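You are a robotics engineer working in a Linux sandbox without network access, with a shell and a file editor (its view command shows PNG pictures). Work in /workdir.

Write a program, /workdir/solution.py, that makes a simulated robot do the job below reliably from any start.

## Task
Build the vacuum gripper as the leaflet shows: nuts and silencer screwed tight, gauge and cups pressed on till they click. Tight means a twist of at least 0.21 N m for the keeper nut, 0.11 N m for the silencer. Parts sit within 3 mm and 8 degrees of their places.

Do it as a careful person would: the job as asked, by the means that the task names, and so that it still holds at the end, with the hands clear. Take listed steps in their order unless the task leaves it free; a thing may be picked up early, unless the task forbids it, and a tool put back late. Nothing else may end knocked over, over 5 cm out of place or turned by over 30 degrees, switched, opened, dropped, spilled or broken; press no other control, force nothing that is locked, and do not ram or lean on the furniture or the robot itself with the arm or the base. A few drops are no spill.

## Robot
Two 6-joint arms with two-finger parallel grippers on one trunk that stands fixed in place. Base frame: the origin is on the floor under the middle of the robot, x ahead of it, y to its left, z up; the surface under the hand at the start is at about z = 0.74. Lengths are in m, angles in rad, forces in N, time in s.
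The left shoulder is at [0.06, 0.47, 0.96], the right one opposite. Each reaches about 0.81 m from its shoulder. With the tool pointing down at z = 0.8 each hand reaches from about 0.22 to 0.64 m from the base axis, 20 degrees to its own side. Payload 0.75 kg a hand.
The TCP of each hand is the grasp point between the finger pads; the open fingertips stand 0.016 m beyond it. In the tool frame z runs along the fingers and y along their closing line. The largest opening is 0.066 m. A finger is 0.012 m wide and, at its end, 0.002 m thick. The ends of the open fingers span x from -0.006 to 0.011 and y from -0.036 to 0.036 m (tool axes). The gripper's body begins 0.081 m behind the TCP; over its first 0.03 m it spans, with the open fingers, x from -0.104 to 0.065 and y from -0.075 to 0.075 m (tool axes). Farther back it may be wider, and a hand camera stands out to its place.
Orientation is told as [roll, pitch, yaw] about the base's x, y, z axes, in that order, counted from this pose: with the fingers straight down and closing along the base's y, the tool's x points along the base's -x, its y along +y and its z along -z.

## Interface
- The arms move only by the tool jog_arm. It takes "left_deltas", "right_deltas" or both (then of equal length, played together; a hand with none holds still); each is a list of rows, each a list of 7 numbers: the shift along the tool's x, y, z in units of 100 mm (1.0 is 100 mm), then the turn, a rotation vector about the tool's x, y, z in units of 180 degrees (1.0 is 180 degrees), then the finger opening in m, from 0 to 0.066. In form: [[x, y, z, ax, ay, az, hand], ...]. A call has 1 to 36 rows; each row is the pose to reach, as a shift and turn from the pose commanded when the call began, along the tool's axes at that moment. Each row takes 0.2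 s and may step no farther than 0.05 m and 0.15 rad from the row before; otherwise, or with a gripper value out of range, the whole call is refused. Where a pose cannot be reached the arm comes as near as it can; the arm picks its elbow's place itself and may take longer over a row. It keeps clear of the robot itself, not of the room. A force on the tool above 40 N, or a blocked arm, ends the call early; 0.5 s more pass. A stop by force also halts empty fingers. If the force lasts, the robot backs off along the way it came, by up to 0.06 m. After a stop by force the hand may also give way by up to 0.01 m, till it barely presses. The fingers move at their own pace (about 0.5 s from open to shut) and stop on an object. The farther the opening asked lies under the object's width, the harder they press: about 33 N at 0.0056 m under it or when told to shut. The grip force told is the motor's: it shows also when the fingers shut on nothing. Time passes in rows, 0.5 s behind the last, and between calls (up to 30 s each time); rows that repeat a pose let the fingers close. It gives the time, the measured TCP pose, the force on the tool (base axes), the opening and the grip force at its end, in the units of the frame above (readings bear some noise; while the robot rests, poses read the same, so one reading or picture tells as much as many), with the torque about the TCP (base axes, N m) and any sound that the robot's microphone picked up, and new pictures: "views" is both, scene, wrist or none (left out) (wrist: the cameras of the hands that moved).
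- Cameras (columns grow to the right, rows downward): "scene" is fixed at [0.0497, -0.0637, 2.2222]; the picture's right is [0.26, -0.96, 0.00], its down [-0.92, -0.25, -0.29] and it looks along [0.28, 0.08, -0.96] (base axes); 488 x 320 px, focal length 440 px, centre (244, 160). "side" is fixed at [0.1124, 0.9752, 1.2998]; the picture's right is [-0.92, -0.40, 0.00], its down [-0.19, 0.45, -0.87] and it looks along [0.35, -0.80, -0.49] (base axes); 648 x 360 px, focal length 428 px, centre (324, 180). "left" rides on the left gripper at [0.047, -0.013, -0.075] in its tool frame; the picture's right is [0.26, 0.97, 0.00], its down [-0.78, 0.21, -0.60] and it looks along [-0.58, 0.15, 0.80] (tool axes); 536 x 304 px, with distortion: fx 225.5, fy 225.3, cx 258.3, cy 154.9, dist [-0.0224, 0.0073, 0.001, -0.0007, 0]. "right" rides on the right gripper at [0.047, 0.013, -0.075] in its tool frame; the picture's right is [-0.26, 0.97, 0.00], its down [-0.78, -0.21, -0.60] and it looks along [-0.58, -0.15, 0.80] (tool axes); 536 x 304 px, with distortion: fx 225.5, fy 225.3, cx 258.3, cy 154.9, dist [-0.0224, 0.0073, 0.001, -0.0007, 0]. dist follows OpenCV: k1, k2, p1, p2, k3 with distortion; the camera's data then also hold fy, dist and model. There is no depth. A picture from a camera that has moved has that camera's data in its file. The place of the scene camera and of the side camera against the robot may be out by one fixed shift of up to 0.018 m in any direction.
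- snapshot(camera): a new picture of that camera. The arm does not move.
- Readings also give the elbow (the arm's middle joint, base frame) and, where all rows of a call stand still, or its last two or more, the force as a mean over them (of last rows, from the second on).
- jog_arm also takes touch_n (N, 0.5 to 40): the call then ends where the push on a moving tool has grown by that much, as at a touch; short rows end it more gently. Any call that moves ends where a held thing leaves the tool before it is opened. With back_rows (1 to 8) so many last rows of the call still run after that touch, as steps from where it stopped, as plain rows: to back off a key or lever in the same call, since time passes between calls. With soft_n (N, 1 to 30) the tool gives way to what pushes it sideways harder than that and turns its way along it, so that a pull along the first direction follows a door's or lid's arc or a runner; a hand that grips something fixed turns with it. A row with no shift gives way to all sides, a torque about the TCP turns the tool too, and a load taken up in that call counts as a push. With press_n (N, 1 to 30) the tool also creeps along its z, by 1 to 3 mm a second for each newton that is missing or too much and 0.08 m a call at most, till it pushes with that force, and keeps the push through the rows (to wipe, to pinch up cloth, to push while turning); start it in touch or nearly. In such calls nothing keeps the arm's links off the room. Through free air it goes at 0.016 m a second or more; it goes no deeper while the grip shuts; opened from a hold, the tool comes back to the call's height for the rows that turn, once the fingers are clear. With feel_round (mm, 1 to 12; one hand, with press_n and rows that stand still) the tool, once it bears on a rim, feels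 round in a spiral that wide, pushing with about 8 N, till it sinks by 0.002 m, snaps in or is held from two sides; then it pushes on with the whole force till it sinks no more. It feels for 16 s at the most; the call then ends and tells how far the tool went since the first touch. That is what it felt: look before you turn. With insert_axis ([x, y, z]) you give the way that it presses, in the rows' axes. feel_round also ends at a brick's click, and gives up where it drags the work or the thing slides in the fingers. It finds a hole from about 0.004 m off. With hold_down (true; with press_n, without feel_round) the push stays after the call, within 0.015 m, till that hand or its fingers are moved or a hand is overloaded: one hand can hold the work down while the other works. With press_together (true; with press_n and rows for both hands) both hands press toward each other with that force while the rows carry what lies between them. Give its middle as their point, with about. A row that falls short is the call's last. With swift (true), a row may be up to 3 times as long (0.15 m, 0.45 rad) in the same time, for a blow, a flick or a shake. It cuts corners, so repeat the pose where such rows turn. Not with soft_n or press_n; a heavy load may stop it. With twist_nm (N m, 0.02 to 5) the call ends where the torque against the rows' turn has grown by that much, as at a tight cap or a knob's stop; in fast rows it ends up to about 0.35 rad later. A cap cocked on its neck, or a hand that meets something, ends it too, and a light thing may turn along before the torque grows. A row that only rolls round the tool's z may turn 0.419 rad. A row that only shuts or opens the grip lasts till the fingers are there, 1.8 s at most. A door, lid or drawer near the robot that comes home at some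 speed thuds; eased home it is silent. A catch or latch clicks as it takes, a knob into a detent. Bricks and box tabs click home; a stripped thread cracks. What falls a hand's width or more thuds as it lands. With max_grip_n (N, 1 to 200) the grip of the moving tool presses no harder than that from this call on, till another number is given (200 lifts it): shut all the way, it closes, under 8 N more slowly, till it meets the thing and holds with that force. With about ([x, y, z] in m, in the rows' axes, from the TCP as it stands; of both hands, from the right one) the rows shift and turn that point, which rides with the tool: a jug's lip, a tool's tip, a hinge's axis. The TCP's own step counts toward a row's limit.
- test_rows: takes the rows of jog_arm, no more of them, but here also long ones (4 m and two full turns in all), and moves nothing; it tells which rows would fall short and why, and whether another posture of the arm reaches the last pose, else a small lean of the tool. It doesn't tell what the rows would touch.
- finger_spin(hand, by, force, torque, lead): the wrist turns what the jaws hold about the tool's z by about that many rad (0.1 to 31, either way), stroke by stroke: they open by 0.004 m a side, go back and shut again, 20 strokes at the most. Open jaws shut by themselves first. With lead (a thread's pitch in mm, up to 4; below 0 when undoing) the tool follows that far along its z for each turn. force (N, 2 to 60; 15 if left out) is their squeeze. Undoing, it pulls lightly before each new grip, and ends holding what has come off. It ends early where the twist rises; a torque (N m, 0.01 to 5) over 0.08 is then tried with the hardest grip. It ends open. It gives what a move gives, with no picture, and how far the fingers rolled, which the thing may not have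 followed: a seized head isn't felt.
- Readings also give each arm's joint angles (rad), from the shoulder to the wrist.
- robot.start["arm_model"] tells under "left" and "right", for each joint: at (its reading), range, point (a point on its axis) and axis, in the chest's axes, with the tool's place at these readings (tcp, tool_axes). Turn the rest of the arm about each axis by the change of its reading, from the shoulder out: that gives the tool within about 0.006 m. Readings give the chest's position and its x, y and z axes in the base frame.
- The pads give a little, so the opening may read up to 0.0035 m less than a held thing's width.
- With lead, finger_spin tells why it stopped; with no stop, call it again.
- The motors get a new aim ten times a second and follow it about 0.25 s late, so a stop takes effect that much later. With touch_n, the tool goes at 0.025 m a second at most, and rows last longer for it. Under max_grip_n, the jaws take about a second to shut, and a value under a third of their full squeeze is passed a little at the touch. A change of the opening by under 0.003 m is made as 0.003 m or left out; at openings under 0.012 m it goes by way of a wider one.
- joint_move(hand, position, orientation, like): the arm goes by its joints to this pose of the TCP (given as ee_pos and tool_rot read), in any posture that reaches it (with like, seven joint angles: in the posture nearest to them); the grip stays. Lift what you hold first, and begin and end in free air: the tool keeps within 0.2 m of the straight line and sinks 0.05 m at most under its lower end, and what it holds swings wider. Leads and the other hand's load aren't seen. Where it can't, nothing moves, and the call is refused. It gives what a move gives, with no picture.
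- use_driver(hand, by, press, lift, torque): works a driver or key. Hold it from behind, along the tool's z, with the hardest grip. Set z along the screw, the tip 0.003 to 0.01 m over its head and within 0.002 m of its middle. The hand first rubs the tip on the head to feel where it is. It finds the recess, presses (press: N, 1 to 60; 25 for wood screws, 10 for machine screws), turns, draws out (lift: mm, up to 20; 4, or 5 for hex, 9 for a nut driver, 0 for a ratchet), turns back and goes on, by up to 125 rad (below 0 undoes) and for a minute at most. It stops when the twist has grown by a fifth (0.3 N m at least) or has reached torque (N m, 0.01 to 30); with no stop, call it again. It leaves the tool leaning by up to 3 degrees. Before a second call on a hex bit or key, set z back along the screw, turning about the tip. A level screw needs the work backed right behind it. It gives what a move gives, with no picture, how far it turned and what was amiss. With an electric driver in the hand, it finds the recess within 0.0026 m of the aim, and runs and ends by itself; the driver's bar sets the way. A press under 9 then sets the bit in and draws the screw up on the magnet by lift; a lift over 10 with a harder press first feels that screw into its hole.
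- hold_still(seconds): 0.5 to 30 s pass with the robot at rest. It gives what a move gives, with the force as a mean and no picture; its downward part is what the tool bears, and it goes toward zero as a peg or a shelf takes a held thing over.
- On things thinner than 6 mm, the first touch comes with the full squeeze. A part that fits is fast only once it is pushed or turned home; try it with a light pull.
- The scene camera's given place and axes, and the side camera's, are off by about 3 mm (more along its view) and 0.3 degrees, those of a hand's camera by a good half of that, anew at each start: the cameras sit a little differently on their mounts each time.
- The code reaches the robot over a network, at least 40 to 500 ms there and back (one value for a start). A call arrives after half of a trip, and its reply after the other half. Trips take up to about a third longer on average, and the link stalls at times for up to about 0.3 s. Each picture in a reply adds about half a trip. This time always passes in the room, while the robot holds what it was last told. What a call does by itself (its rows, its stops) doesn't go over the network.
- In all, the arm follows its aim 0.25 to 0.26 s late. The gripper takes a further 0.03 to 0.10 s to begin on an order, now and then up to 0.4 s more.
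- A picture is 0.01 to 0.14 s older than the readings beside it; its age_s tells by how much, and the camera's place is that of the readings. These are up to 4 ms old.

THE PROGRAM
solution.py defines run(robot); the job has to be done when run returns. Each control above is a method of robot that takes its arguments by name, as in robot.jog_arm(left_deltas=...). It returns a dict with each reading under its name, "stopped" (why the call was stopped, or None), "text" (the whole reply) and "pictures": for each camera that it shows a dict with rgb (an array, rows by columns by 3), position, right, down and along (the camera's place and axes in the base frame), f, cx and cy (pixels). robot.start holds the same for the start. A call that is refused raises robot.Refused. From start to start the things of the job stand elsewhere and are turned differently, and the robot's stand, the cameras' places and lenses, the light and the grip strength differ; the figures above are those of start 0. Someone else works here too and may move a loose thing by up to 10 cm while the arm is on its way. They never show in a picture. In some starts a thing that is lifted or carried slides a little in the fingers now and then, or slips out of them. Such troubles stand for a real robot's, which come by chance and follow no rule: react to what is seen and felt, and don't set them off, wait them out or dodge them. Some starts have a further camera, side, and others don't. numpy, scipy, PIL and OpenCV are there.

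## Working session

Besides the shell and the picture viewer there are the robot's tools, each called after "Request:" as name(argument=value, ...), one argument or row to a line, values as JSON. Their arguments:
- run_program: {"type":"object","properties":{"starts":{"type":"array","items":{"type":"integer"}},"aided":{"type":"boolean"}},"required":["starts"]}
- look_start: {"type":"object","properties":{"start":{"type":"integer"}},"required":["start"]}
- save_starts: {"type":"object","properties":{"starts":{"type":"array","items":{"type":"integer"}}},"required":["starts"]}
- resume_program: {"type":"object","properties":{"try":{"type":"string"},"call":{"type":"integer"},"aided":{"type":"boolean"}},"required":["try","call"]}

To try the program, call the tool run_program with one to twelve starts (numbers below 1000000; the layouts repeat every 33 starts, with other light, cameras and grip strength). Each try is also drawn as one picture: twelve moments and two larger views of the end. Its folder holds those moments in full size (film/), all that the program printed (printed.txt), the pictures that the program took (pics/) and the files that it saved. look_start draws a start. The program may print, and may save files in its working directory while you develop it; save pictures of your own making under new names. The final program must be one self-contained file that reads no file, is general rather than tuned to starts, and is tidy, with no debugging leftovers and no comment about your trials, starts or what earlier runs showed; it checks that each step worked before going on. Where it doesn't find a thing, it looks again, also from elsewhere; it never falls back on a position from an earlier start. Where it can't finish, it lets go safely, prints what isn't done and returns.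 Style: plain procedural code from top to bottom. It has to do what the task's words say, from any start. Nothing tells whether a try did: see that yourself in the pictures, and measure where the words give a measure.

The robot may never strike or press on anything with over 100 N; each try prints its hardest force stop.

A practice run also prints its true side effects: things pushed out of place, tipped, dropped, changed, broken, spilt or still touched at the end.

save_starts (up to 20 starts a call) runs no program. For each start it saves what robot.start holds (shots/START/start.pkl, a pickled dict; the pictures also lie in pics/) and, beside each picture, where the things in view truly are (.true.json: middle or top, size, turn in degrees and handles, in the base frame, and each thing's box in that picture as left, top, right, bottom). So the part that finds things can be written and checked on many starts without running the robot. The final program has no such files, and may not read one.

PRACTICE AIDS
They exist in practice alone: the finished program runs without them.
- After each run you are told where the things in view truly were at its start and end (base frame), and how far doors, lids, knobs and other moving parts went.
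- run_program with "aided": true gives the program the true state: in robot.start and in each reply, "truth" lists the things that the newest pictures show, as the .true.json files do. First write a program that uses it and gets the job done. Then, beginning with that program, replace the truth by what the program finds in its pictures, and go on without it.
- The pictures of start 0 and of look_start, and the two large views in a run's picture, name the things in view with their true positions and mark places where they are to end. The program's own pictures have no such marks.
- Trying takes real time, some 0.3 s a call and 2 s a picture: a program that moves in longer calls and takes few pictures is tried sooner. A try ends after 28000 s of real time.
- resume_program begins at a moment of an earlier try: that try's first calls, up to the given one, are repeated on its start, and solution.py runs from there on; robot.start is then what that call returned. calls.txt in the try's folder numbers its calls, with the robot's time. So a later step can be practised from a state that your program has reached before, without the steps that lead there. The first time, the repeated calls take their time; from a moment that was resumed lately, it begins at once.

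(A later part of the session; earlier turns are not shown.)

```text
    if s.last['time_s']>s.lim[0] or time.time()-s.t0>s.lim[1] or sum(p['built'] for p in world.get('parts',[]))>=s.lim[2]: raise Enough
       ~~~~~~^^^^^^^^^^
KeyError: 'time_s'

start 113: the program crashed; ended at 10 s after 3 calls; force stops 0; side effects: none; picture: runs/021_start113/film.png
truly, at the start (base frame, m): bronze filter middle [0.518, 0.453, 0.755], turned -86.0 degrees; cup stem middle [0.672, 0.324, 0.765], turned -46.0 degrees; bronze filter middle [0.667, 0.48, 0.755], turned 38.0 degrees; cup stem middle [0.298, 0.191, 0.765], turned -38.0 degrees; bronze filter middle [0.609, 0.07, 0.755], turned -21.0 degrees; cup stem middle [0.375, 0.419, 0.765], turned -53.0 degrees; bronze filter middle [0.624, 0.11, 0.755], turned -97.0 degrees; cup stem middle [0.477, 0.217, 0.765], turned -15.0 degrees; keeper bar middle [0.572, -0.421, 0.745], turned -13.0 degrees; keeper bar middle [0.298, -0.293, 0.745], turned -96.0 degrees; ejector cartridge middle [0.438, 0.294, 0.756], turned 162.0 degrees; bellows cup middle [0.308, -0.043, 0.758], turned -32.0 degrees; bellows cup middle [0.414, -0.297, 0.758], turned -127.0 degrees; bellows cup middle [0.475, -0.207, 0.758], turned 149.0 degrees; bellows cup middle [0.549, -0.241, 0.758], turned 89.0 degrees; keeper nut middle [0.665, -0.282, 0.75], turned -131.0 degrees
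truly, at the end (base frame, m): bronze filter middle [0.518, 0.453, 0.755], turned -86.0 degrees; cup stem middle [0.672, 0.324, 0.765], turned -46.0 degrees; bronze filter middle [0.667, 0.48, 0.755], turned 38.0 degrees; cup stem middle [0.298, 0.191, 0.765], turned -38.0 degrees; bronze filter middle [0.609, 0.07, 0.755], turned -21.0 degrees; cup stem middle [0.375, 0.419, 0.765], turned -53.0 degrees; bronze filter middle [0.624, 0.11, 0.755], turned -97.0 degrees; cup stem middle [0.477, 0.217, 0.765], turned -15.0 degrees; keeper bar middle [0.572, -0.421, 0.745], turned -13.0 degrees; keeper bar middle [0.298, -0.293, 0.745], turned -96.0 degrees; ejector cartridge middle [0.438, 0.294, 0.756], turned 162.0 degrees; bellows cup middle [0.308, -0.043, 0.758], turned -32.0 degrees; bellows cup middle [0.414, -0.297, 0.758], turned -127.0 degrees; bellows cup middle [0.475, -0.207, 0.758], turned 149.0 degrees; bellows cup middle [0.549, -0.241, 0.758], turned 89.0 degrees; keeper nut middle [0.665, -0.282, 0.75], turned -131.0 degrees
Traceback (most recent call last):
  File "solution.py", line 4, in run
    def run(robot): dev_run(robot,real=900,built=5)
                    ~~~~~~~^^^^^^^^^^^^^^^^^^^^^^^^
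  File "/workdir/dev.py", line 19, in dev_run
    try: core.run(R)
         ~~~~~~~~^^^
  File "/workdir/core.py", line 1911, in run
    get_ready(robot)
    ~~~~~~~~~^^^^^^^
  File "/workdir/core.py", line 1821, in get_ready
    if not all(learn(arm) for arm in world["arms"]):
           ~~~^^^^^^^^^^^^^^^^^^^^^^^^^^^^^^^^^^^^^
  File "/workdir/core.py", line 1821, in <genexpr>
    if not all(learn(arm) for arm in world["arms"]):
               ~~~~~^^^^^
  File "/workdir/core.py", line 1791, in learn
    travel(arm, solve(arm, T))
    ~~~~~~^^^^^^^^^^^^^^^^^^^^
  File "/workdir/core.py", line 1192, in travel
    return move(arm, rising + corners + sinking[::-1] + [goal])
  File "/workdir/core.py", line 718, in move
    return follow(arm, paced(arm, [arm["q"] + arm["offsets"], *corners], speed))
  File "/workdir/core.py", line 701, in follow
    return send_freely(arm, commands) if free else send(arm, commands, **options)
           ~~~~~~~~~~~^^^^^^^^^^^^^^^
  File "/workdir/core.py", line 686, in send_freely
    reply = send(arm, commands)
  File "/workdir/core.py", line 667, in send
    reply = note_reply(world["robot"].jog_arm(**{arm["name"] + "_deltas": rows}, **options))
                       ~~~~~~~~~~~~~~~~~~~~~~^^^^^^^^^^^^^^^^^^^^^^^^^^^^^^^^^^^^^^^^^^^^^^
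  File "/workdir/dev.py", line 14, in call
    if s.last['time_s']>s.lim[0] or time.time()-s.t0>s.lim[1] or sum(p['built'] for p in world.get('parts',[]))>=s.lim[2]: raise Enough
       ~~~~~~^^^^^^^^^^
KeyError: 'time_s'

start 114: the program crashed; ended at 10 s after 3 calls; force stops 0; side effects: none; picture: runs/021_start114/film.png
truly, at the start (base frame, m): bronze filter middle [0.618, 0.211, 0.755], turned 172.0 degrees; cup stem middle [0.359, 0.059, 0.765], turned 80.0 degrees; bronze filter middle [0.34, 0.232, 0.755], turned -69.0 degrees; cup stem middle [0.357, 0.117, 0.765], turned -145.0 degrees; bronze filter middle [0.474, 0.473, 0.755], turned 80.0 degrees; cup stem middle [0.376, 0.358, 0.765], turned 12.0 degrees; bronze filter middle [0.605, 0.126, 0.755], turned 157.0 degrees; cup stem middle [0.601, -0.048, 0.765], turned -7.0 degrees; keeper bar middle [0.406, -0.322, 0.745], turned -81.0 degrees; keeper bar middle [0.299, -0.181, 0.745], turned -91.0 degrees; ejector cartridge middle [0.325, 0.172, 0.756], turned -126.0 degrees; bellows cup middle [0.549, -0.431, 0.758], turned -9.0 degrees; bellows cup middle [0.533, -0.241, 0.758], turned 170.0 degrees; bellows cup middle [0.291, -0.04, 0.758], turned -40.0 degrees; bellows cup middle [0.645, -0.21, 0.758], turned 20.0 degrees; keeper nut middle [0.552, -0.327, 0.75], turned -30.0 degrees
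truly, at the end (base frame, m): bronze filter middle [0.618, 0.211, 0.755], turned 172.0 degrees; cup stem middle [0.359, 0.059, 0.765], turned 80.0 degrees; bronze filter middle [0.34, 0.232, 0.755], turned -69.0 degrees; cup stem middle [0.357, 0.117, 0.765], turned -145.0 degrees; bronze filter middle [0.474, 0.473, 0.755], turned 80.0 degrees; cup stem middle [0.376, 0.358, 0.765], turned 12.0 degrees; bronze filter middle [0.605, 0.126, 0.755], turned 157.0 degrees; cup stem middle [0.601, -0.048, 0.765], turned -7.0 degrees; keeper bar middle [0.406, -0.322, 0.745], turned -81.0 degrees; keeper bar middle [0.299, -0.181, 0.745], turned -91.0 degrees; ejector cartridge middle [0.325, 0.172, 0.756], turned -126.0 degrees; bellows cup middle [0.549, -0.431, 0.758], turned -9.0 degrees; bellows cup middle [0.533, -0.241, 0.758], turned 170.0 degrees; bellows cup middle [0.291, -0.04, 0.758], turned -40.0 degrees; bellows cup middle [0.645, -0.21, 0.758], turned 20.0 degrees; keeper nut middle [0.552, -0.327, 0.75], turned -30.0 degrees
Traceback (most recent call last):
  File "solution.py", line 4, in run
    def run(robot): dev_run(robot,real=900,built=5)
                    ~~~~~~~^^^^^^^^^^^^^^^^^^^^^^^^
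  File "/workdir/dev.py", line 19, in dev_run
    try: core.run(R)
         ~~~~~~~~^^^
  File "/workdir/core.py", line 1911, in run
    get_ready(robot)
    ~~~~~~~~~^^^^^^^
  File "/workdir/core.py", line 1821, in get_ready
    if not all(learn(arm) for arm in world["arms"]):
           ~~~^^^^^^^^^^^^^^^^^^^^^^^^^^^^^^^^^^^^^
  File "/workdir/core.py", line 1821, in <genexpr>
    if not all(learn(arm) for arm in world["arms"]):
               ~~~~~^^^^^
  File "/workdir/core.py", line 1791, in learn
    travel(arm, solve(arm, T))
    ~~~~~~^^^^^^^^^^^^^^^^^^^^
  File "/workdir/core.py", line 1192, in travel
    return move(arm, rising + corners + sinking[::-1] + [goal])
  File "/workdir/core.py", line 718, in move
    return follow(arm, paced(arm, [arm["q"] + arm["offsets"], *corners], speed))
  File "/workdir/core.py", line 701, in follow
    return send_freely(arm, commands) if free else send(arm, commands, **options)
           ~~~~~~~~~~~^^^^^^^^^^^^^^^
  File "/workdir/core.py", line 686, in send_freely
    reply = send(arm, commands)
  File "/workdir/core.py", line 667, in send
    reply = note_reply(world["robot"].jog_arm(**{arm["name"] + "_deltas": rows}, **options))
                       ~~~~~~~~~~~~~~~~~~~~~~^^^^^^^^^^^^^^^^^^^^^^^^^^^^^^^^^^^^^^^^^^^^^^
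  File "/workdir/dev.py", line 14, in call
    if s.last['time_s']>s.lim[0] or time.time()-s.t0>s.lim[1] or sum(p['built'] for p in world.get('parts',[]))>=s.lim[2]: raise Enough
       ~~~~~~^^^^^^^^^^
KeyError: 'time_s'

start 115: the program crashed; ended at 10 s after 3 calls; force stops 0; side effects: none; picture: runs/021_start115/film.png
truly, at the start (base frame, m): bronze filter middle [0.613, 0.261, 0.755], turned 101.0 degrees; cup stem middle [0.298, 0.38, 0.765], turned 60.0 degrees; bronze filter middle [0.499, 0.278, 0.755], turned 109.0 degrees; cup stem middle [0.417, 0.57, 0.765], turned -162.0 degrees; bronze filter middle [0.636, 0.296, 0.755], turned -33.0 degrees; cup stem middle [0.335, 0.175, 0.765], turned 6.0 degrees; bronze filter middle [0.438, 0.372, 0.755], turned -100.0 degrees; cup stem middle [0.373, 0.07, 0.765], turned 84.0 degrees; keeper bar middle [0.415, -0.24, 0.745], turned 82.0 degrees; keeper bar middle [0.319, -0.241, 0.745], turned -102.0 degrees; ejector cartridge middle [0.408, 0.315, 0.756], turned -152.0 degrees; bellows cup middle [0.732, -0.37, 0.758], turned 13.0 degrees; bellows cup middle [0.5, -0.259, 0.758], turned -109.0 degrees; bellows cup middle [0.325, -0.045, 0.758], turned -154.0 degrees; bellows cup middle [0.567, -0.17, 0.758], turned 91.0 degrees; keeper nut middle [0.569, -0.284, 0.75], turned 11.0 degrees
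truly, at the end (base frame, m): bronze filter middle [0.613, 0.261, 0.755], turned 101.0 degrees; cup stem middle [0.298, 0.38, 0.765], turned 60.0 degrees; bronze filter middle [0.499, 0.278, 0.755], turned 109.0 degrees; cup stem middle [0.417, 0.57, 0.765], turned -162.0 degrees; bronze filter middle [0.636, 0.296, 0.755], turned -33.0 degrees; cup stem middle [0.335, 0.175, 0.765], turned 6.0 degrees; bronze filter middle [0.438, 0.372, 0.755], turned -100.0 degrees; cup stem middle [0.373, 0.07, 0.765], turned 84.0 degrees; keeper bar middle [0.415, -0.24, 0.745], turned 82.0 degrees; keeper bar middle [0.319, -0.241, 0.745], turned -102.0 degrees; ejector cartridge middle [0.408, 0.315, 0.756], turned -152.0 degrees; bellows cup middle [0.732, -0.37, 0.758], turned 13.0 degrees; bellows cup middle [0.5, -0.259, 0.758], turned -109.0 degrees; bellows cup middle [0.325, -0.045, 0.758], turned -154.0 degrees; bellows cup middle [0.567, -0.17, 0.758], turned 91.0 degrees; keeper nut middle [0.569, -0.284, 0.75], turned 11.0 degrees
Traceback (most recent call last):
  File "solution.py", line 4, in run
    def run(robot): dev_run(robot,real=900,built=5)
                    ~~~~~~~^^^^^^^^^^^^^^^^^^^^^^^^
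  File "/workdir/dev.py", line 19, in dev_run
    try: core.run(R)
         ~~~~~~~~^^^
  File "/workdir/core.py", line 1911, in run
    get_ready(robot)
    ~~~~~~~~~^^^^^^^
  File "/workdir/core.py", line 1821, in get_ready
    if not all(learn(arm) for arm in world["arms"]):
           ~~~^^^^^^^^^^^^^^^^^^^^^^^^^^^^^^^^^^^^^
  File "/workdir/core.py", line 1821, in <genexpr>
    if not all(learn(arm) for arm in world["arms"]):
               ~~~~~^^^^^
  File "/workdir/core.py", line 1791, in learn
    travel(arm, solve(arm, T))
    ~~~~~~^^^^^^^^^^^^^^^^^^^^
  File "/workdir/core.py", line 1192, in travel
    return move(arm, rising + corners + sinking[::-1] + [goal])
  File "/workdir/core.py", line 718, in move
    return follow(arm, paced(arm, [arm["q"] + arm["offsets"], *corners], speed))
  File "/workdir/core.py", line 701, in follow
    return send_freely(arm, commands) if free else send(arm, commands, **options)
           ~~~~~~~~~~~^^^^^^^^^^^^^^^
  File "/workdir/core.py", line 686, in send_freely
    reply = send(arm, commands)
  File "/workdir/core.py", line 667, in send
    reply = note_reply(world["robot"].jog_arm(**{arm["name"] + "_deltas": rows}, **options))
                       ~~~~~~~~~~~~~~~~~~~~~~^^^^^^^^^^^^^^^^^^^^^^^^^^^^^^^^^^^^^^^^^^^^^^
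  File "/workdir/dev.py", line 14, in call
    if s.last['time_s']>s.lim[0] or time.time()-s.t0>s.lim[1] or sum(p['built'] for p in world.get('parts',[]))>=s.lim[2]: raise Enough
       ~~~~~~^^^^^^^^^^
KeyError: 'time_s'

start 116: the program crashed; ended at 11 s after 3 calls; force stops 0; side effects: none; picture: runs/021_start116/film.png
truly, at the start (base frame, m): bronze filter middle [0.464, 0.409, 0.755], turned -61.0 degrees; cup stem middle [0.308, 0.231, 0.765], turned 118.0 degrees; bronze filter middle [0.554, 0.285, 0.747], turned 180.0 degrees; cup stem middle [0.293, 0.379, 0.765], turned -8.0 degrees; bronze filter middle [0.433, 0.588, 0.755], turned -113.0 degrees; cup stem middle [0.589, 0.15, 0.765], turned -58.0 degrees; bronze filter middle [0.655, 0.376, 0.755], turned -82.0 degrees; cup stem middle [0.319, 0.07, 0.765], turned -59.0 degrees; keeper bar middle [0.365, -0.176, 0.745], turned -84.0 degrees; keeper bar middle [0.286, -0.121, 0.745], turned 95.0 degrees; ejector cartridge middle [0.378, 0.202, 0.756], turned 10.0 degrees; bellows cup middle [0.554, -0.232, 0.758], turned 145.0 degrees; bellows cup middle [0.487, -0.102, 0.758], turned 136.0 degrees; bellows cup middle [0.676, -0.169, 0.758], turned 31.0 degrees; bellows cup middle [0.467, -0.207, 0.758], turned -94.0 degrees; keeper nut middle [0.586, -0.301, 0.75], turned 70.0 degrees
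truly, at the end (base frame, m): bronze filter middle [0.464, 0.409, 0.755], turned -61.0 degrees; cup stem middle [0.308, 0.231, 0.765], turned 118.0 degrees; bronze filter middle [0.554, 0.285, 0.747], turned 180.0 degrees; cup stem middle [0.293, 0.379, 0.765], turned -8.0 degrees; bronze filter middle [0.433, 0.588, 0.755], turned -113.0 degrees; cup stem middle [0.589, 0.15, 0.765], turned -58.0 degrees; bronze filter middle [0.655, 0.376, 0.755], turned -82.0 degrees; cup stem middle [0.319, 0.07, 0.765], turned -59.0 degrees; keeper bar middle [0.365, -0.176, 0.745], turned -84.0 degrees; keeper bar middle [0.286, -0.121, 0.745], turned 95.0 degrees; ejector cartridge middle [0.378, 0.202, 0.756], turned 10.0 degrees; bellows cup middle [0.554, -0.232, 0.758], turned 145.0 degrees; bellows cup middle [0.487, -0.102, 0.758], turned 136.0 degrees; bellows cup middle [0.676, -0.169, 0.758], turned 31.0 degrees; bellows cup middle [0.467, -0.207, 0.758], turned -94.0 degrees; keeper nut middle [0.586, -0.301, 0.75], turned 70.0 degrees
Traceback (most recent call last):
  File "solution.py", line 4, in run
    def run(robot): dev_run(robot,real=900,built=5)
                    ~~~~~~~^^^^^^^^^^^^^^^^^^^^^^^^
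  File "/workdir/dev.py", line 19, in dev_run
    try: core.run(R)
         ~~~~~~~~^^^
  File "/workdir/core.py", line 1911, in run
    get_ready(robot)
    ~~~~~~~~~^^^^^^^
  File "/workdir/core.py", line 1821, in get_ready
    if not all(learn(arm) for arm in world["arms"]):
           ~~~^^^^^^^^^^^^^^^^^^^^^^^^^^^^^^^^^^^^^
  File "/workdir/core.py", line 1821, in <genexpr>
    if not all(learn(arm) for arm in world["arms"]):
               ~~~~~^^^^^
  File "/workdir/core.py", line 1791, in learn
    travel(arm, solve(arm, T))
    ~~~~~~^^^^^^^^^^^^^^^^^^^^
  File "/workdir/core.py", line 1192, in travel
    return move(arm, rising + corners + sinking[::-1] + [goal])
  File "/workdir/core.py", line 718, in move
    return follow(arm, paced(arm, [arm["q"] + arm["offsets"], *corners], speed))
  File "/workdir/core.py", line 701, in follow
    return send_freely(arm, commands) if free else send(arm, commands, **options)
           ~~~~~~~~~~~^^^^^^^^^^^^^^^
  File "/workdir/core.py", line 686, in send_freely
    reply = send(arm, commands)
  File "/workdir/core.py", line 667, in send
    reply = note_reply(world["robot"].jog_arm(**{arm["name"] + "_deltas": rows}, **options))
                       ~~~~~~~~~~~~~~~~~~~~~~^^^^^^^^^^^^^^^^^^^^^^^^^^^^^^^^^^^^^^^^^^^^^^
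  File "/workdir/dev.py", line 14, in call
    if s.last['time_s']>s.lim[0] or time.time()-s.t0>s.lim[1] or sum(p['built'] for p in world.get('parts',[]))>=s.lim[2]: raise Enough
       ~~~~~~^^^^^^^^^^
KeyError: 'time_s'

start 117: the program crashed; ended at 11 s after 3 calls; force stops 0; side effects: none; picture: runs/021_start117/film.png
truly, at the start (base frame, m): bronze filter middle [0.503, 0.182, 0.747], turned 180.0 degrees; cup stem middle [0.477, 0.275, 0.765], turned -9.0 degrees; bronze filter middle [0.382, 0.239, 0.755], turned -82.0 degrees; cup stem middle [0.597, 0.489, 0.765], turned 97.0 degrees; bronze filter middle [0.314, 0.031, 0.755], turned 169.0 degrees; cup stem middle [0.739, 0.375, 0.765], turned 135.0 degrees; bronze filter middle [0.693, 0.386, 0.755], turned -168.0 degrees; cup stem middle [0.422, 0.13, 0.765], turned 0.0 degrees; keeper bar middle [0.445, -0.275, 0.745], turned -93.0 degrees; keeper bar middle [0.365, -0.342, 0.745], turned -77.0 degrees; ejector cartridge middle [0.361, -0.019, 0.756], turned 3.0 degrees; bellows cup middle [0.636, -0.49, 0.758], turned 73.0 degrees; bellows cup middle [0.741, -0.312, 0.758], turned -29.0 degrees; bellows cup middle [0.65, -0.208, 0.758], turned -54.0 degrees; bellows cup middle [0.575, -0.366, 0.758], turned 30.0 degrees; keeper nut middle [0.361, -0.195, 0.75], turned -179.0 degrees
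truly, at the end (base frame, m): bronze filter middle [0.503, 0.182, 0.747], turned 180.0 degrees; cup stem middle [0.477, 0.275, 0.765], turned -9.0 degrees; bronze filter middle [0.382, 0.239, 0.755], turned -82.0 degrees; cup stem middle [0.597, 0.489, 0.765], turned 97.0 degrees; bronze filter middle [0.314, 0.031, 0.755], turned 169.0 degrees; cup stem middle [0.739, 0.375, 0.765], turned 135.0 degrees; bronze filter middle [0.693, 0.386, 0.755], turned -168.0 degrees; cup stem middle [0.422, 0.13, 0.765], turned 0.0 degrees; keeper bar middle [0.445, -0.275, 0.745], turned -93.0 degrees; keeper bar middle [0.365, -0.342, 0.745], turned -77.0 degrees; ejector cartridge middle [0.361, -0.019, 0.756], turned 3.0 degrees; bellows cup middle [0.636, -0.49, 0.758], turned 73.0 degrees; bellows cup middle [0.741, -0.312, 0.758], turned -29.0 degrees; bellows cup middle [0.65, -0.208, 0.758], turned -54.0 degrees; bellows cup middle [0.575, -0.366, 0.758], turned 30.0 degrees; keeper nut middle [0.361, -0.195, 0.75], turned -179.0 degrees
Traceback (most recent call last):
  File "solution.py", line 4, in run
    def run(robot): dev_run(robot,real=900,built=5)
                    ~~~~~~~^^^^^^^^^^^^^^^^^^^^^^^^
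  File "/workdir/dev.py", line 19, in dev_run
    try: core.run(R)
         ~~~~~~~~^^^
  File "/workdir/core.py", line 1911, in run
    get_ready(robot)
    ~~~~~~~~~^^^^^^^
  File "/workdir/core.py", line 1821, in get_ready
    if not all(learn(arm) for arm in world["arms"]):
           ~~~^^^^^^^^^^^^^^^^^^^^^^^^^^^^^^^^^^^^^
  File "/workdir/core.py", line 1821, in <genexpr>
    if not all(learn(arm) for arm in world["arms"]):
               ~~~~~^^^^^
  File "/workdir/core.py", line 1791, in learn
    travel(arm, solve(arm, T))
    ~~~~~~^^^^^^^^^^^^^^^^^^^^
  File "/workdir/core.py", line 1192, in travel
    return move(arm, rising + corners + sinking[::-1] + [goal])
  File "/workdir/core.py", line 718, in move
    return follow(arm, paced(arm, [arm["q"] + arm["offsets"], *corners], speed))
  File "/workdir/core.py", line 701, in follow
    return send_freely(arm, commands) if free else send(arm, commands, **options)
           ~~~~~~~~~~~^^^^^^^^^^^^^^^
  File "/workdir/core.py", line 686, in send_freely
    reply = send(arm, commands)
  File "/workdir/core.py", line 667, in send
    reply = note_reply(world["robot"].jog_arm(**{arm["name"] + "_deltas": rows}, **options))
                       ~~~~~~~~~~~~~~~~~~~~~~^^^^^^^^^^^^^^^^^^^^^^^^^^^^^^^^^^^^^^^^^^^^^^
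  File "/workdir/dev.py", line 14, in call
    if s.last['time_s']>s.lim[0] or time.time()-s.t0>s.lim[1] or sum(p['built'] for p in world.get('parts',[]))>=s.lim[2]: raise Enough
       ~~~~~~^^^^^^^^^^
KeyError: 'time_s'

start 118: the program crashed; ended at 11 s after 3 calls; force stops 0; side effects: none; picture: runs/021_start118/film.png
truly, at the start (base frame, m): bronze filter middle [0.562, 0.23, 0.755], turned -131.0 degrees; cup stem middle [0.444, 0.42, 0.765], turned 0.0 degrees; bronze filter middle [0.634, 0.352, 0.755], turned -131.0 degrees; cup stem middle [0.551, 0.181, 0.765], turned -85.0 degrees; bronze filter middle [0.234, 0.315, 0.755], turned -161.0 degrees; cup stem middle [0.243, 0.101, 0.765], turned -21.0 degrees; bronze filter middle [0.384, 0.391, 0.755], turned 121.0 degrees; cup stem middle [0.312, 0.117, 0.765], turned 3.0 degrees; keeper bar middle [0.347, -0.304, 0.745], turned 93.0 degrees; keeper bar middle [0.259, -0.209, 0.745], turned -101.0 degrees; ejector cartridge middle [0.584, 0.307, 0.756], turned 153.0 degrees; bellows cup middle [0.408, -0.453, 0.758], turned -169.0 degrees; bellows cup middle [0.448, -0.243, 0.758], turned 58.0 degrees; bellows cup middle [0.433, -0.142, 0.758], turned 107.0 degrees; bellows cup middle [0.504, -0.336, 0.758], turned -143.0 degrees; keeper nut middle [0.529, -0.139, 0.75], turned 115.0 degrees
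truly, at the end (base frame, m): bronze filter middle [0.562, 0.23, 0.755], turned -131.0 degrees; cup stem middle [0.444, 0.42, 0.765], turned 0.0 degrees; bronze filter middle [0.634, 0.352, 0.755], turned -131.0 degrees; cup stem middle [0.551, 0.181, 0.765], turned -85.0 degrees; bronze filter middle [0.234, 0.315, 0.755], turned -161.0 degrees; cup stem middle [0.243, 0.101, 0.765], turned -21.0 degrees; bronze filter middle [0.384, 0.391, 0.755], turned 121.0 degrees; cup stem middle [0.312, 0.117, 0.765], turned 3.0 degrees; keeper bar middle [0.347, -0.304, 0.745], turned 93.0 degrees; keeper bar middle [0.259, -0.209, 0.745], turned -101.0 degrees; ejector cartridge middle [0.584, 0.307, 0.756], turned 153.0 degrees; bellows cup middle [0.408, -0.453, 0.758], turned -169.0 degrees; bellows cup middle [0.448, -0.243, 0.758], turned 58.0 degrees; bellows cup middle [0.433, -0.142, 0.758], turned 107.0 degrees; bellows cup middle [0.504, -0.336, 0.758], turned -143.0 degrees; keeper nut middle [0.529, -0.139, 0.75], turned 115.0 degrees
Traceback (most recent call last):
  File "solution.py", line 4, in run
    def run(robot): dev_run(robot,real=900,built=5)
                    ~~~~~~~^^^^^^^^^^^^^^^^^^^^^^^^
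  File "/workdir/dev.py", line 19, in dev_run
    try: core.run(R)
         ~~~~~~~~^^^
  File "/workdir/core.py", line 1911, in run
    get_ready(robot)
    ~~~~~~~~~^^^^^^^
  File "/workdir/core.py", line 1821, in get_ready
    if not all(learn(arm) for arm in world["arms"]):
           ~~~^^^^^^^^^^^^^^^^^^^^^^^^^^^^^^^^^^^^^
  File "/workdir/core.py", line 1821, in <genexpr>
    if not all(learn(arm) for arm in world["arms"]):
               ~~~~~^^^^^
  File "/workdir/core.py", line 1791, in learn
    travel(arm, solve(arm, T))
    ~~~~~~^^^^^^^^^^^^^^^^^^^^
  File "/workdir/core.py", line 1192, in travel
    return move(arm, rising + corners + sinking[::-1] + [goal])
  File "/workdir/core.py", line 718, in move
    return follow(arm, paced(arm, [arm["q"] + arm["offsets"], *corners], speed))
  File "/workdir/core.py", line 701, in follow
    return send_freely(arm, commands) if free else send(arm, commands, **options)
           ~~~~~~~~~~~^^^^^^^^^^^^^^^
  File "/workdir/core.py", line 686, in send_freely
    reply = send(arm, commands)
  File "/workdir/core.py", line 667, in send
    reply = note_reply(world["robot"].jog_arm(**{arm["name"] + "_deltas": rows}, **options))
                       ~~~~~~~~~~~~~~~~~~~~~~^^^^^^^^^^^^^^^^^^^^^^^^^^^^^^^^^^^^^^^^^^^^^^
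  File "/workdir/dev.py", line 14, in call
    if s.last['time_s']>s.lim[0] or time.time()-s.t0>s.lim[1] or sum(p['built'] for p in world.get('parts',[]))>=s.lim[2]: raise Enough
       ~~~~~~^^^^^^^^^^
KeyError: 'time_s'

start 119: the program crashed; ended at 10 s after 3 calls; force stops 0; side effects: none; picture: runs/021_start119/film.png
truly, at the start (base frame, m): bronze filter middle [0.497, 0.358, 0.755], turned 172.0 degrees; cup stem middle [0.334, 0.325, 0.765], turned 116.0 degrees; bronze filter middle [0.323, 0.413, 0.755], turned 87.0 degrees; cup stem middle [0.627, 0.151, 0.765], turned 167.0 degrees; bronze filter middle [0.45, 0.488, 0.755], turned -135.0 degrees; cup stem middle [0.407, 0.244, 0.765], turned 145.0 degrees; bronze filter middle [0.608, -0.006, 0.755], turned -129.0 degrees; cup stem middle [0.376, 0.391, 0.765], turned 66.0 degrees; keeper bar middle [0.586, -0.351, 0.745], turned 100.0 degrees; keeper bar middle [0.339, -0.294, 0.745], turned -120.0 degrees; ejector cartridge middle [0.668, 0.346, 0.756], turned -27.0 degrees; bellows cup middle [0.47, -0.312, 0.758], turned -87.0 degrees; bellows cup middle [0.393, -0.458, 0.758], turned 31.0 degrees; bellows cup middle [0.471, -0.224, 0.758], turned -52.0 degrees; bellows cup middle [0.594, -0.124, 0.758], turned 54.0 degrees; keeper nut middle [0.578, -0.512, 0.75], turned -100.0 degrees
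truly, at the end (base frame, m): bronze filter middle [0.497, 0.358, 0.755], turned 172.0 degrees; cup stem middle [0.334, 0.325, 0.765], turned 116.0 degrees; bronze filter middle [0.323, 0.413, 0.755], turned 87.0 degrees; cup stem middle [0.627, 0.151, 0.765], turned 167.0 degrees; bronze filter middle [0.45, 0.488, 0.755], turned -135.0 degrees; cup stem middle [0.407, 0.244, 0.765], turned 145.0 degrees; bronze filter middle [0.608, -0.006, 0.755], turned -129.0 degrees; cup stem middle [0.376, 0.391, 0.765], turned 66.0 degrees; keeper bar middle [0.586, -0.351, 0.745], turned 100.0 degrees; keeper bar middle [0.339, -0.294, 0.745], turned -120.0 degrees; ejector cartridge middle [0.668, 0.346, 0.756], turned -27.0 degrees; bellows cup middle [0.47, -0.312, 0.758], turned -87.0 degrees; bellows cup middle [0.393, -0.458, 0.758], turned 31.0 degrees; bellows cup middle [0.471, -0.224, 0.758], turned -52.0 degrees; bellows cup middle [0.594, -0.124, 0.758], turned 54.0 degrees; keeper nut middle [0.578, -0.512, 0.75], turned -100.0 degrees
Traceback (most recent call last):
  File "solution.py", line 4, in run
    def run(robot): dev_run(robot,real=900,built=5)
                    ~~~~~~~^^^^^^^^^^^^^^^^^^^^^^^^
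  File "/workdir/dev.py", line 19, in dev_run
    try: core.run(R)
         ~~~~~~~~^^^
  File "/workdir/core.py", line 1911, in run
    get_ready(robot)
    ~~~~~~~~~^^^^^^^
  File "/workdir/core.py", line 1821, in get_ready
    if not all(learn(arm) for arm in world["arms"]):
           ~~~^^^^^^^^^^^^^^^^^^^^^^^^^^^^^^^^^^^^^
  File "/workdir/core.py", line 1821, in <genexpr>
    if not all(learn(arm) for arm in world["arms"]):
               ~~~~~^^^^^
  File "/workdir/core.py", line 1791, in learn
    travel(arm, solve(arm, T))
    ~~~~~~^^^^^^^^^^^^^^^^^^^^
  File "/workdir/core.py", line 1192, in travel
    return move(arm, rising + corners + sinking[::-1] + [goal])
  File "/workdir/core.py", line 718, in move
    return follow(arm, paced(arm, [arm["q"] + arm["offsets"], *corners], speed))
  File "/workdir/core.py", line 701, in follow
    return send_freely(arm, commands) if free else send(arm, commands, **options)
           ~~~~~~~~~~~^^^^^^^^^^^^^^^
  File "/workdir/core.py", line 686, in send_freely
    reply = send(arm, commands)
  File "/workdir/core.py", line 667, in send
    reply = note_reply(world["robot"].jog_arm(**{arm["name"] + "_deltas": rows}, **options))
                       ~~~~~~~~~~~~~~~~~~~~~~^^^^^^^^^^^^^^^^^^^^^^^^^^^^^^^^^^^^^^^^^^^^^^
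  File "/workdir/dev.py", line 14, in call
    if s.last['time_s']>s.lim[0] or time.time()-s.t0>s.lim[1] or sum(p['built'] for p in world.get('parts',[]))>=s.lim[2]: raise Enough
       ~~~~~~^^^^^^^^^^
KeyError: 'time_s'

start 120: the program crashed; ended at 10 s after 3 calls; force stops 0; side effects: none; picture: runs/021_start120/film.png
truly, at the start (base frame, m): bronze filter middle [0.324, 0.406, 0.755], turned -5.0 degrees; cup stem middle [0.398, 0.523, 0.765], turned 166.0 degrees; bronze filter middle [0.347, 0.347, 0.755], turned 147.0 degrees; cup stem middle [0.266, 0.197, 0.765], turned 65.0 degrees; bronze filter middle [0.554, 0.072, 0.755], turned 109.0 degrees; cup stem middle [0.574, 0.491, 0.765], turned 107.0 degrees; bronze filter middle [0.389, 0.472, 0.755], turned -137.0 degrees; cup stem middle [0.453, 0.319, 0.765], turned -37.0 degrees; keeper bar middle [0.355, -0.287, 0.745], turned -93.0 degrees; keeper bar middle [0.267, -0.176, 0.745], turned -80.0 degrees; ejector cartridge middle [0.406, 0.579, 0.756], turned -159.0 degrees; bellows cup middle [0.501, -0.249, 0.758], turned 158.0 degrees; bellows cup middle [0.545, -0.034, 0.758], turned 27.0 degrees; bellows cup middle [0.447, -0.326, 0.758], turned 77.0 degrees; bellows cup middle [0.621, -0.236, 0.758], turned -145.0 degrees; keeper nut middle [0.492, -0.39, 0.75], turned 120.0 degrees
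truly, at the end (base frame, m): bronze filter middle [0.324, 0.406, 0.755], turned -5.0 degrees; cup stem middle [0.398, 0.523, 0.765], turned 166.0 degrees; bronze filter middle [0.347, 0.347, 0.755], turned 147.0 degrees; cup stem middle [0.266, 0.197, 0.765], turned 65.0 degrees; bronze filter middle [0.554, 0.072, 0.755], turned 109.0 degrees; cup stem middle [0.574, 0.491, 0.765], turned 107.0 degrees; bronze filter middle [0.389, 0.472, 0.755], turned -137.0 degrees; cup stem middle [0.453, 0.319, 0.765], turned -37.0 degrees; keeper bar middle [0.355, -0.287, 0.745], turned -93.0 degrees; keeper bar middle [0.267, -0.176, 0.745], turned -80.0 degrees; ejector cartridge middle [0.406, 0.579, 0.756], turned -159.0 degrees; bellows cup middle [0.501, -0.249, 0.758], turned 158.0 degrees; bellows cup middle [0.545, -0.034, 0.758], turned 27.0 degrees; bellows cup middle [0.447, -0.326, 0.758], turned 77.0 degrees; bellows cup middle [0.621, -0.236, 0.758], turned -145.0 degrees; keeper nut middle [0.492, -0.39, 0.75], turned 120.0 degrees
Traceback (most recent call last):
  File "solution.py", line 4, in run
    def run(robot): dev_run(robot,real=900,built=5)
                    ~~~~~~~^^^^^^^^^^^^^^^^^^^^^^^^
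  File "/workdir/dev.py", line 19, in dev_run
    try: core.run(R)
         ~~~~~~~~^^^
  File "/workdir/core.py", line 1911, in run
    get_ready(robot)
    ~~~~~~~~~^^^^^^^
  File "/workdir/core.py", line 1821, in get_ready
    if not all(learn(arm) for arm in world["arms"]):
           ~~~^^^^^^^^^^^^^^^^^^^^^^^^^^^^^^^^^^^^^
  File "/workdir/core.py", line 1821, in <genexpr>
    if not all(learn(arm) for arm in world["arms"]):
               ~~~~~^^^^^
  File "/workdir/core.py", line 1791, in learn
    travel(arm, solve(arm, T))
    ~~~~~~^^^^^^^^^^^^^^^^^^^^
  File "/workdir/core.py", line 1192, in travel
    return move(arm, rising + corners + sinking[::-1] + [goal])
  File "/workdir/core.py", line 718, in move
    return follow(arm, paced(arm, [arm["q"] + arm["offsets"], *corners], speed))
  File "/workdir/core.py", line 701, in follow
    return send_freely(arm, commands) if free else send(arm, commands, **options)
           ~~~~~~~~~~~^^^^^^^^^^^^^^^
  File "/workdir/core.py", line 686, in send_freely
    reply = send(arm, commands)
  File "/workdir/core.py", line 667, in send
    reply = note_reply(world["robot"].jog_arm(**{arm["name"] + "_deltas": rows}, **options))
                       ~~~~~~~~~~~~~~~~~~~~~~^^^^^^^^^^^^^^^^^^^^^^^^^^^^^^^^^^^^^^^^^^^^^^
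  File "/workdir/dev.py", line 14, in call
    if s.last['time_s']>s.lim[0] or time.time()-s.t0>s.lim[1] or sum(p['built'] for p in world.get('parts',[]))>=s.lim[2]: raise Enough
       ~~~~~~^^^^^^^^^^
KeyError: 'time_s'

start 121: the program crashed; ended at 10 s after 3 calls; force stops 0; side effects: none; picture: runs/021_start121/film.png
truly, at the start (base frame, m): bronze filter middle [0.471, 0.329, 0.755], turned 159.0 degrees; cup stem middle [0.407, 0.188, 0.765], turned 46.0 degrees; bronze filter middle [0.628, 0.188, 0.755], turned 108.0 degrees; cup stem middle [0.558, 0.055, 0.765], turned 22.0 degrees; bronze filter middle [0.568, 0.134, 0.755], turned -105.0 degrees; cup stem middle [0.308, -0.062, 0.765], turned -149.0 degrees; bronze filter middle [0.452, 0.285, 0.755], turned -40.0 degrees; cup stem middle [0.584, 0.234, 0.765], turned -4.0 degrees; keeper bar middle [0.34, -0.452, 0.745], turned 60.0 degrees; keeper bar middle [0.298, -0.281, 0.745], turned 34.0 degrees; ejector cartridge middle [0.317, 0.14, 0.756], turned 147.0 degrees; bellows cup middle [0.575, -0.064, 0.758], turned -24.0 degrees; bellows cup middle [0.58, -0.187, 0.758], turned -1.0 degrees; bellows cup middle [0.663, -0.509, 0.758], turned 57.0 degrees; bellows cup middle [0.455, -0.333, 0.758], turned -59.0 degrees; keeper nut middle [0.459, -0.548, 0.75], turned 106.0 degrees
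truly, at the end (base frame, m): bronze filter middle [0.471, 0.329, 0.755], turned 159.0 degrees; cup stem middle [0.407, 0.188, 0.765], turned 46.0 degrees; bronze filter middle [0.628, 0.188, 0.755], turned 108.0 degrees; cup stem middle [0.558, 0.055, 0.765], turned 22.0 degrees; bronze filter middle [0.568, 0.134, 0.755], turned -105.0 degrees; cup stem middle [0.308, -0.062, 0.765], turned -149.0 degrees; bronze filter middle [0.452, 0.285, 0.755], turned -40.0 degrees; cup stem middle [0.584, 0.234, 0.765], turned -4.0 degrees; keeper bar middle [0.34, -0.452, 0.745], turned 60.0 degrees; keeper bar middle [0.298, -0.281, 0.745], turned 34.0 degrees; ejector cartridge middle [0.317, 0.14, 0.756], turned 147.0 degrees; bellows cup middle [0.575, -0.064, 0.758], turned -24.0 degrees; bellows cup middle [0.58, -0.187, 0.758], turned -1.0 degrees; bellows cup middle [0.663, -0.509, 0.758], turned 57.0 degrees; bellows cup middle [0.455, -0.333, 0.758], turned -59.0 degrees; keeper nut middle [0.459, -0.548, 0.75], turned 106.0 degrees
Traceback (most recent call last):
  File "solution.py", line 4, in run
    def run(robot): dev_run(robot,real=900,built=5)
                    ~~~~~~~^^^^^^^^^^^^^^^^^^^^^^^^
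  File "/workdir/dev.py", line 19, in dev_run
    try: core.run(R)
         ~~~~~~~~^^^
  File "/workdir/core.py", line 1911, in run
    get_ready(robot)
    ~~~~~~~~~^^^^^^^
  File "/workdir/core.py", line 1821, in get_ready
    if not all(learn(arm) for arm in world["arms"]):
           ~~~^^^^^^^^^^^^^^^^^^^^^^^^^^^^^^^^^^^^^
  File "/workdir/core.py", line 1821, in <genexpr>
    if not all(learn(arm) for arm in world["arms"]):
               ~~~~~^^^^^
  File "/workdir/core.py", line 1791, in learn
    travel(arm, solve(arm, T))
    ~~~~~~^^^^^^^^^^^^^^^^^^^^
  File "/workdir/core.py", line 1192, in travel
    return move(arm, rising + corners + sinking[::-1] + [goal])
  File "/workdir/core.py", line 718, in move
    return follow(arm, paced(arm, [arm["q"] + arm["offsets"], *corners], speed))
  File "/workdir/core.py", line 701, in follow
    return send_freely(arm, commands) if free else send(arm, commands, **options)
           ~~~~~~~~~~~^^^^^^^^^^^^^^^
  File "/workdir/core.py", line 686, in send_freely
    reply = send(arm, commands)
  File "/workdir/core.py", line 667, in send
    reply = note_reply(world["robot"].jog_arm(**{arm["name"] + "_deltas": rows}, **options))
                       ~~~~~~~~~~~~~~~~~~~~~~^^^^^^^^^^^^^^^^^^^^^^^^^^^^^^^^^^^^^^^^^^^^^^
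  File "/workdir/dev.py", line 14, in call
    if s.last['time_s']>s.lim[0] or time.time()-s.t0>s.lim[1] or sum(p['built'] for p in world.get('parts',[]))>=s.lim[2]: raise Enough
       ~~~~~~^^^^^^^^^^
KeyError: 'time_s'
```

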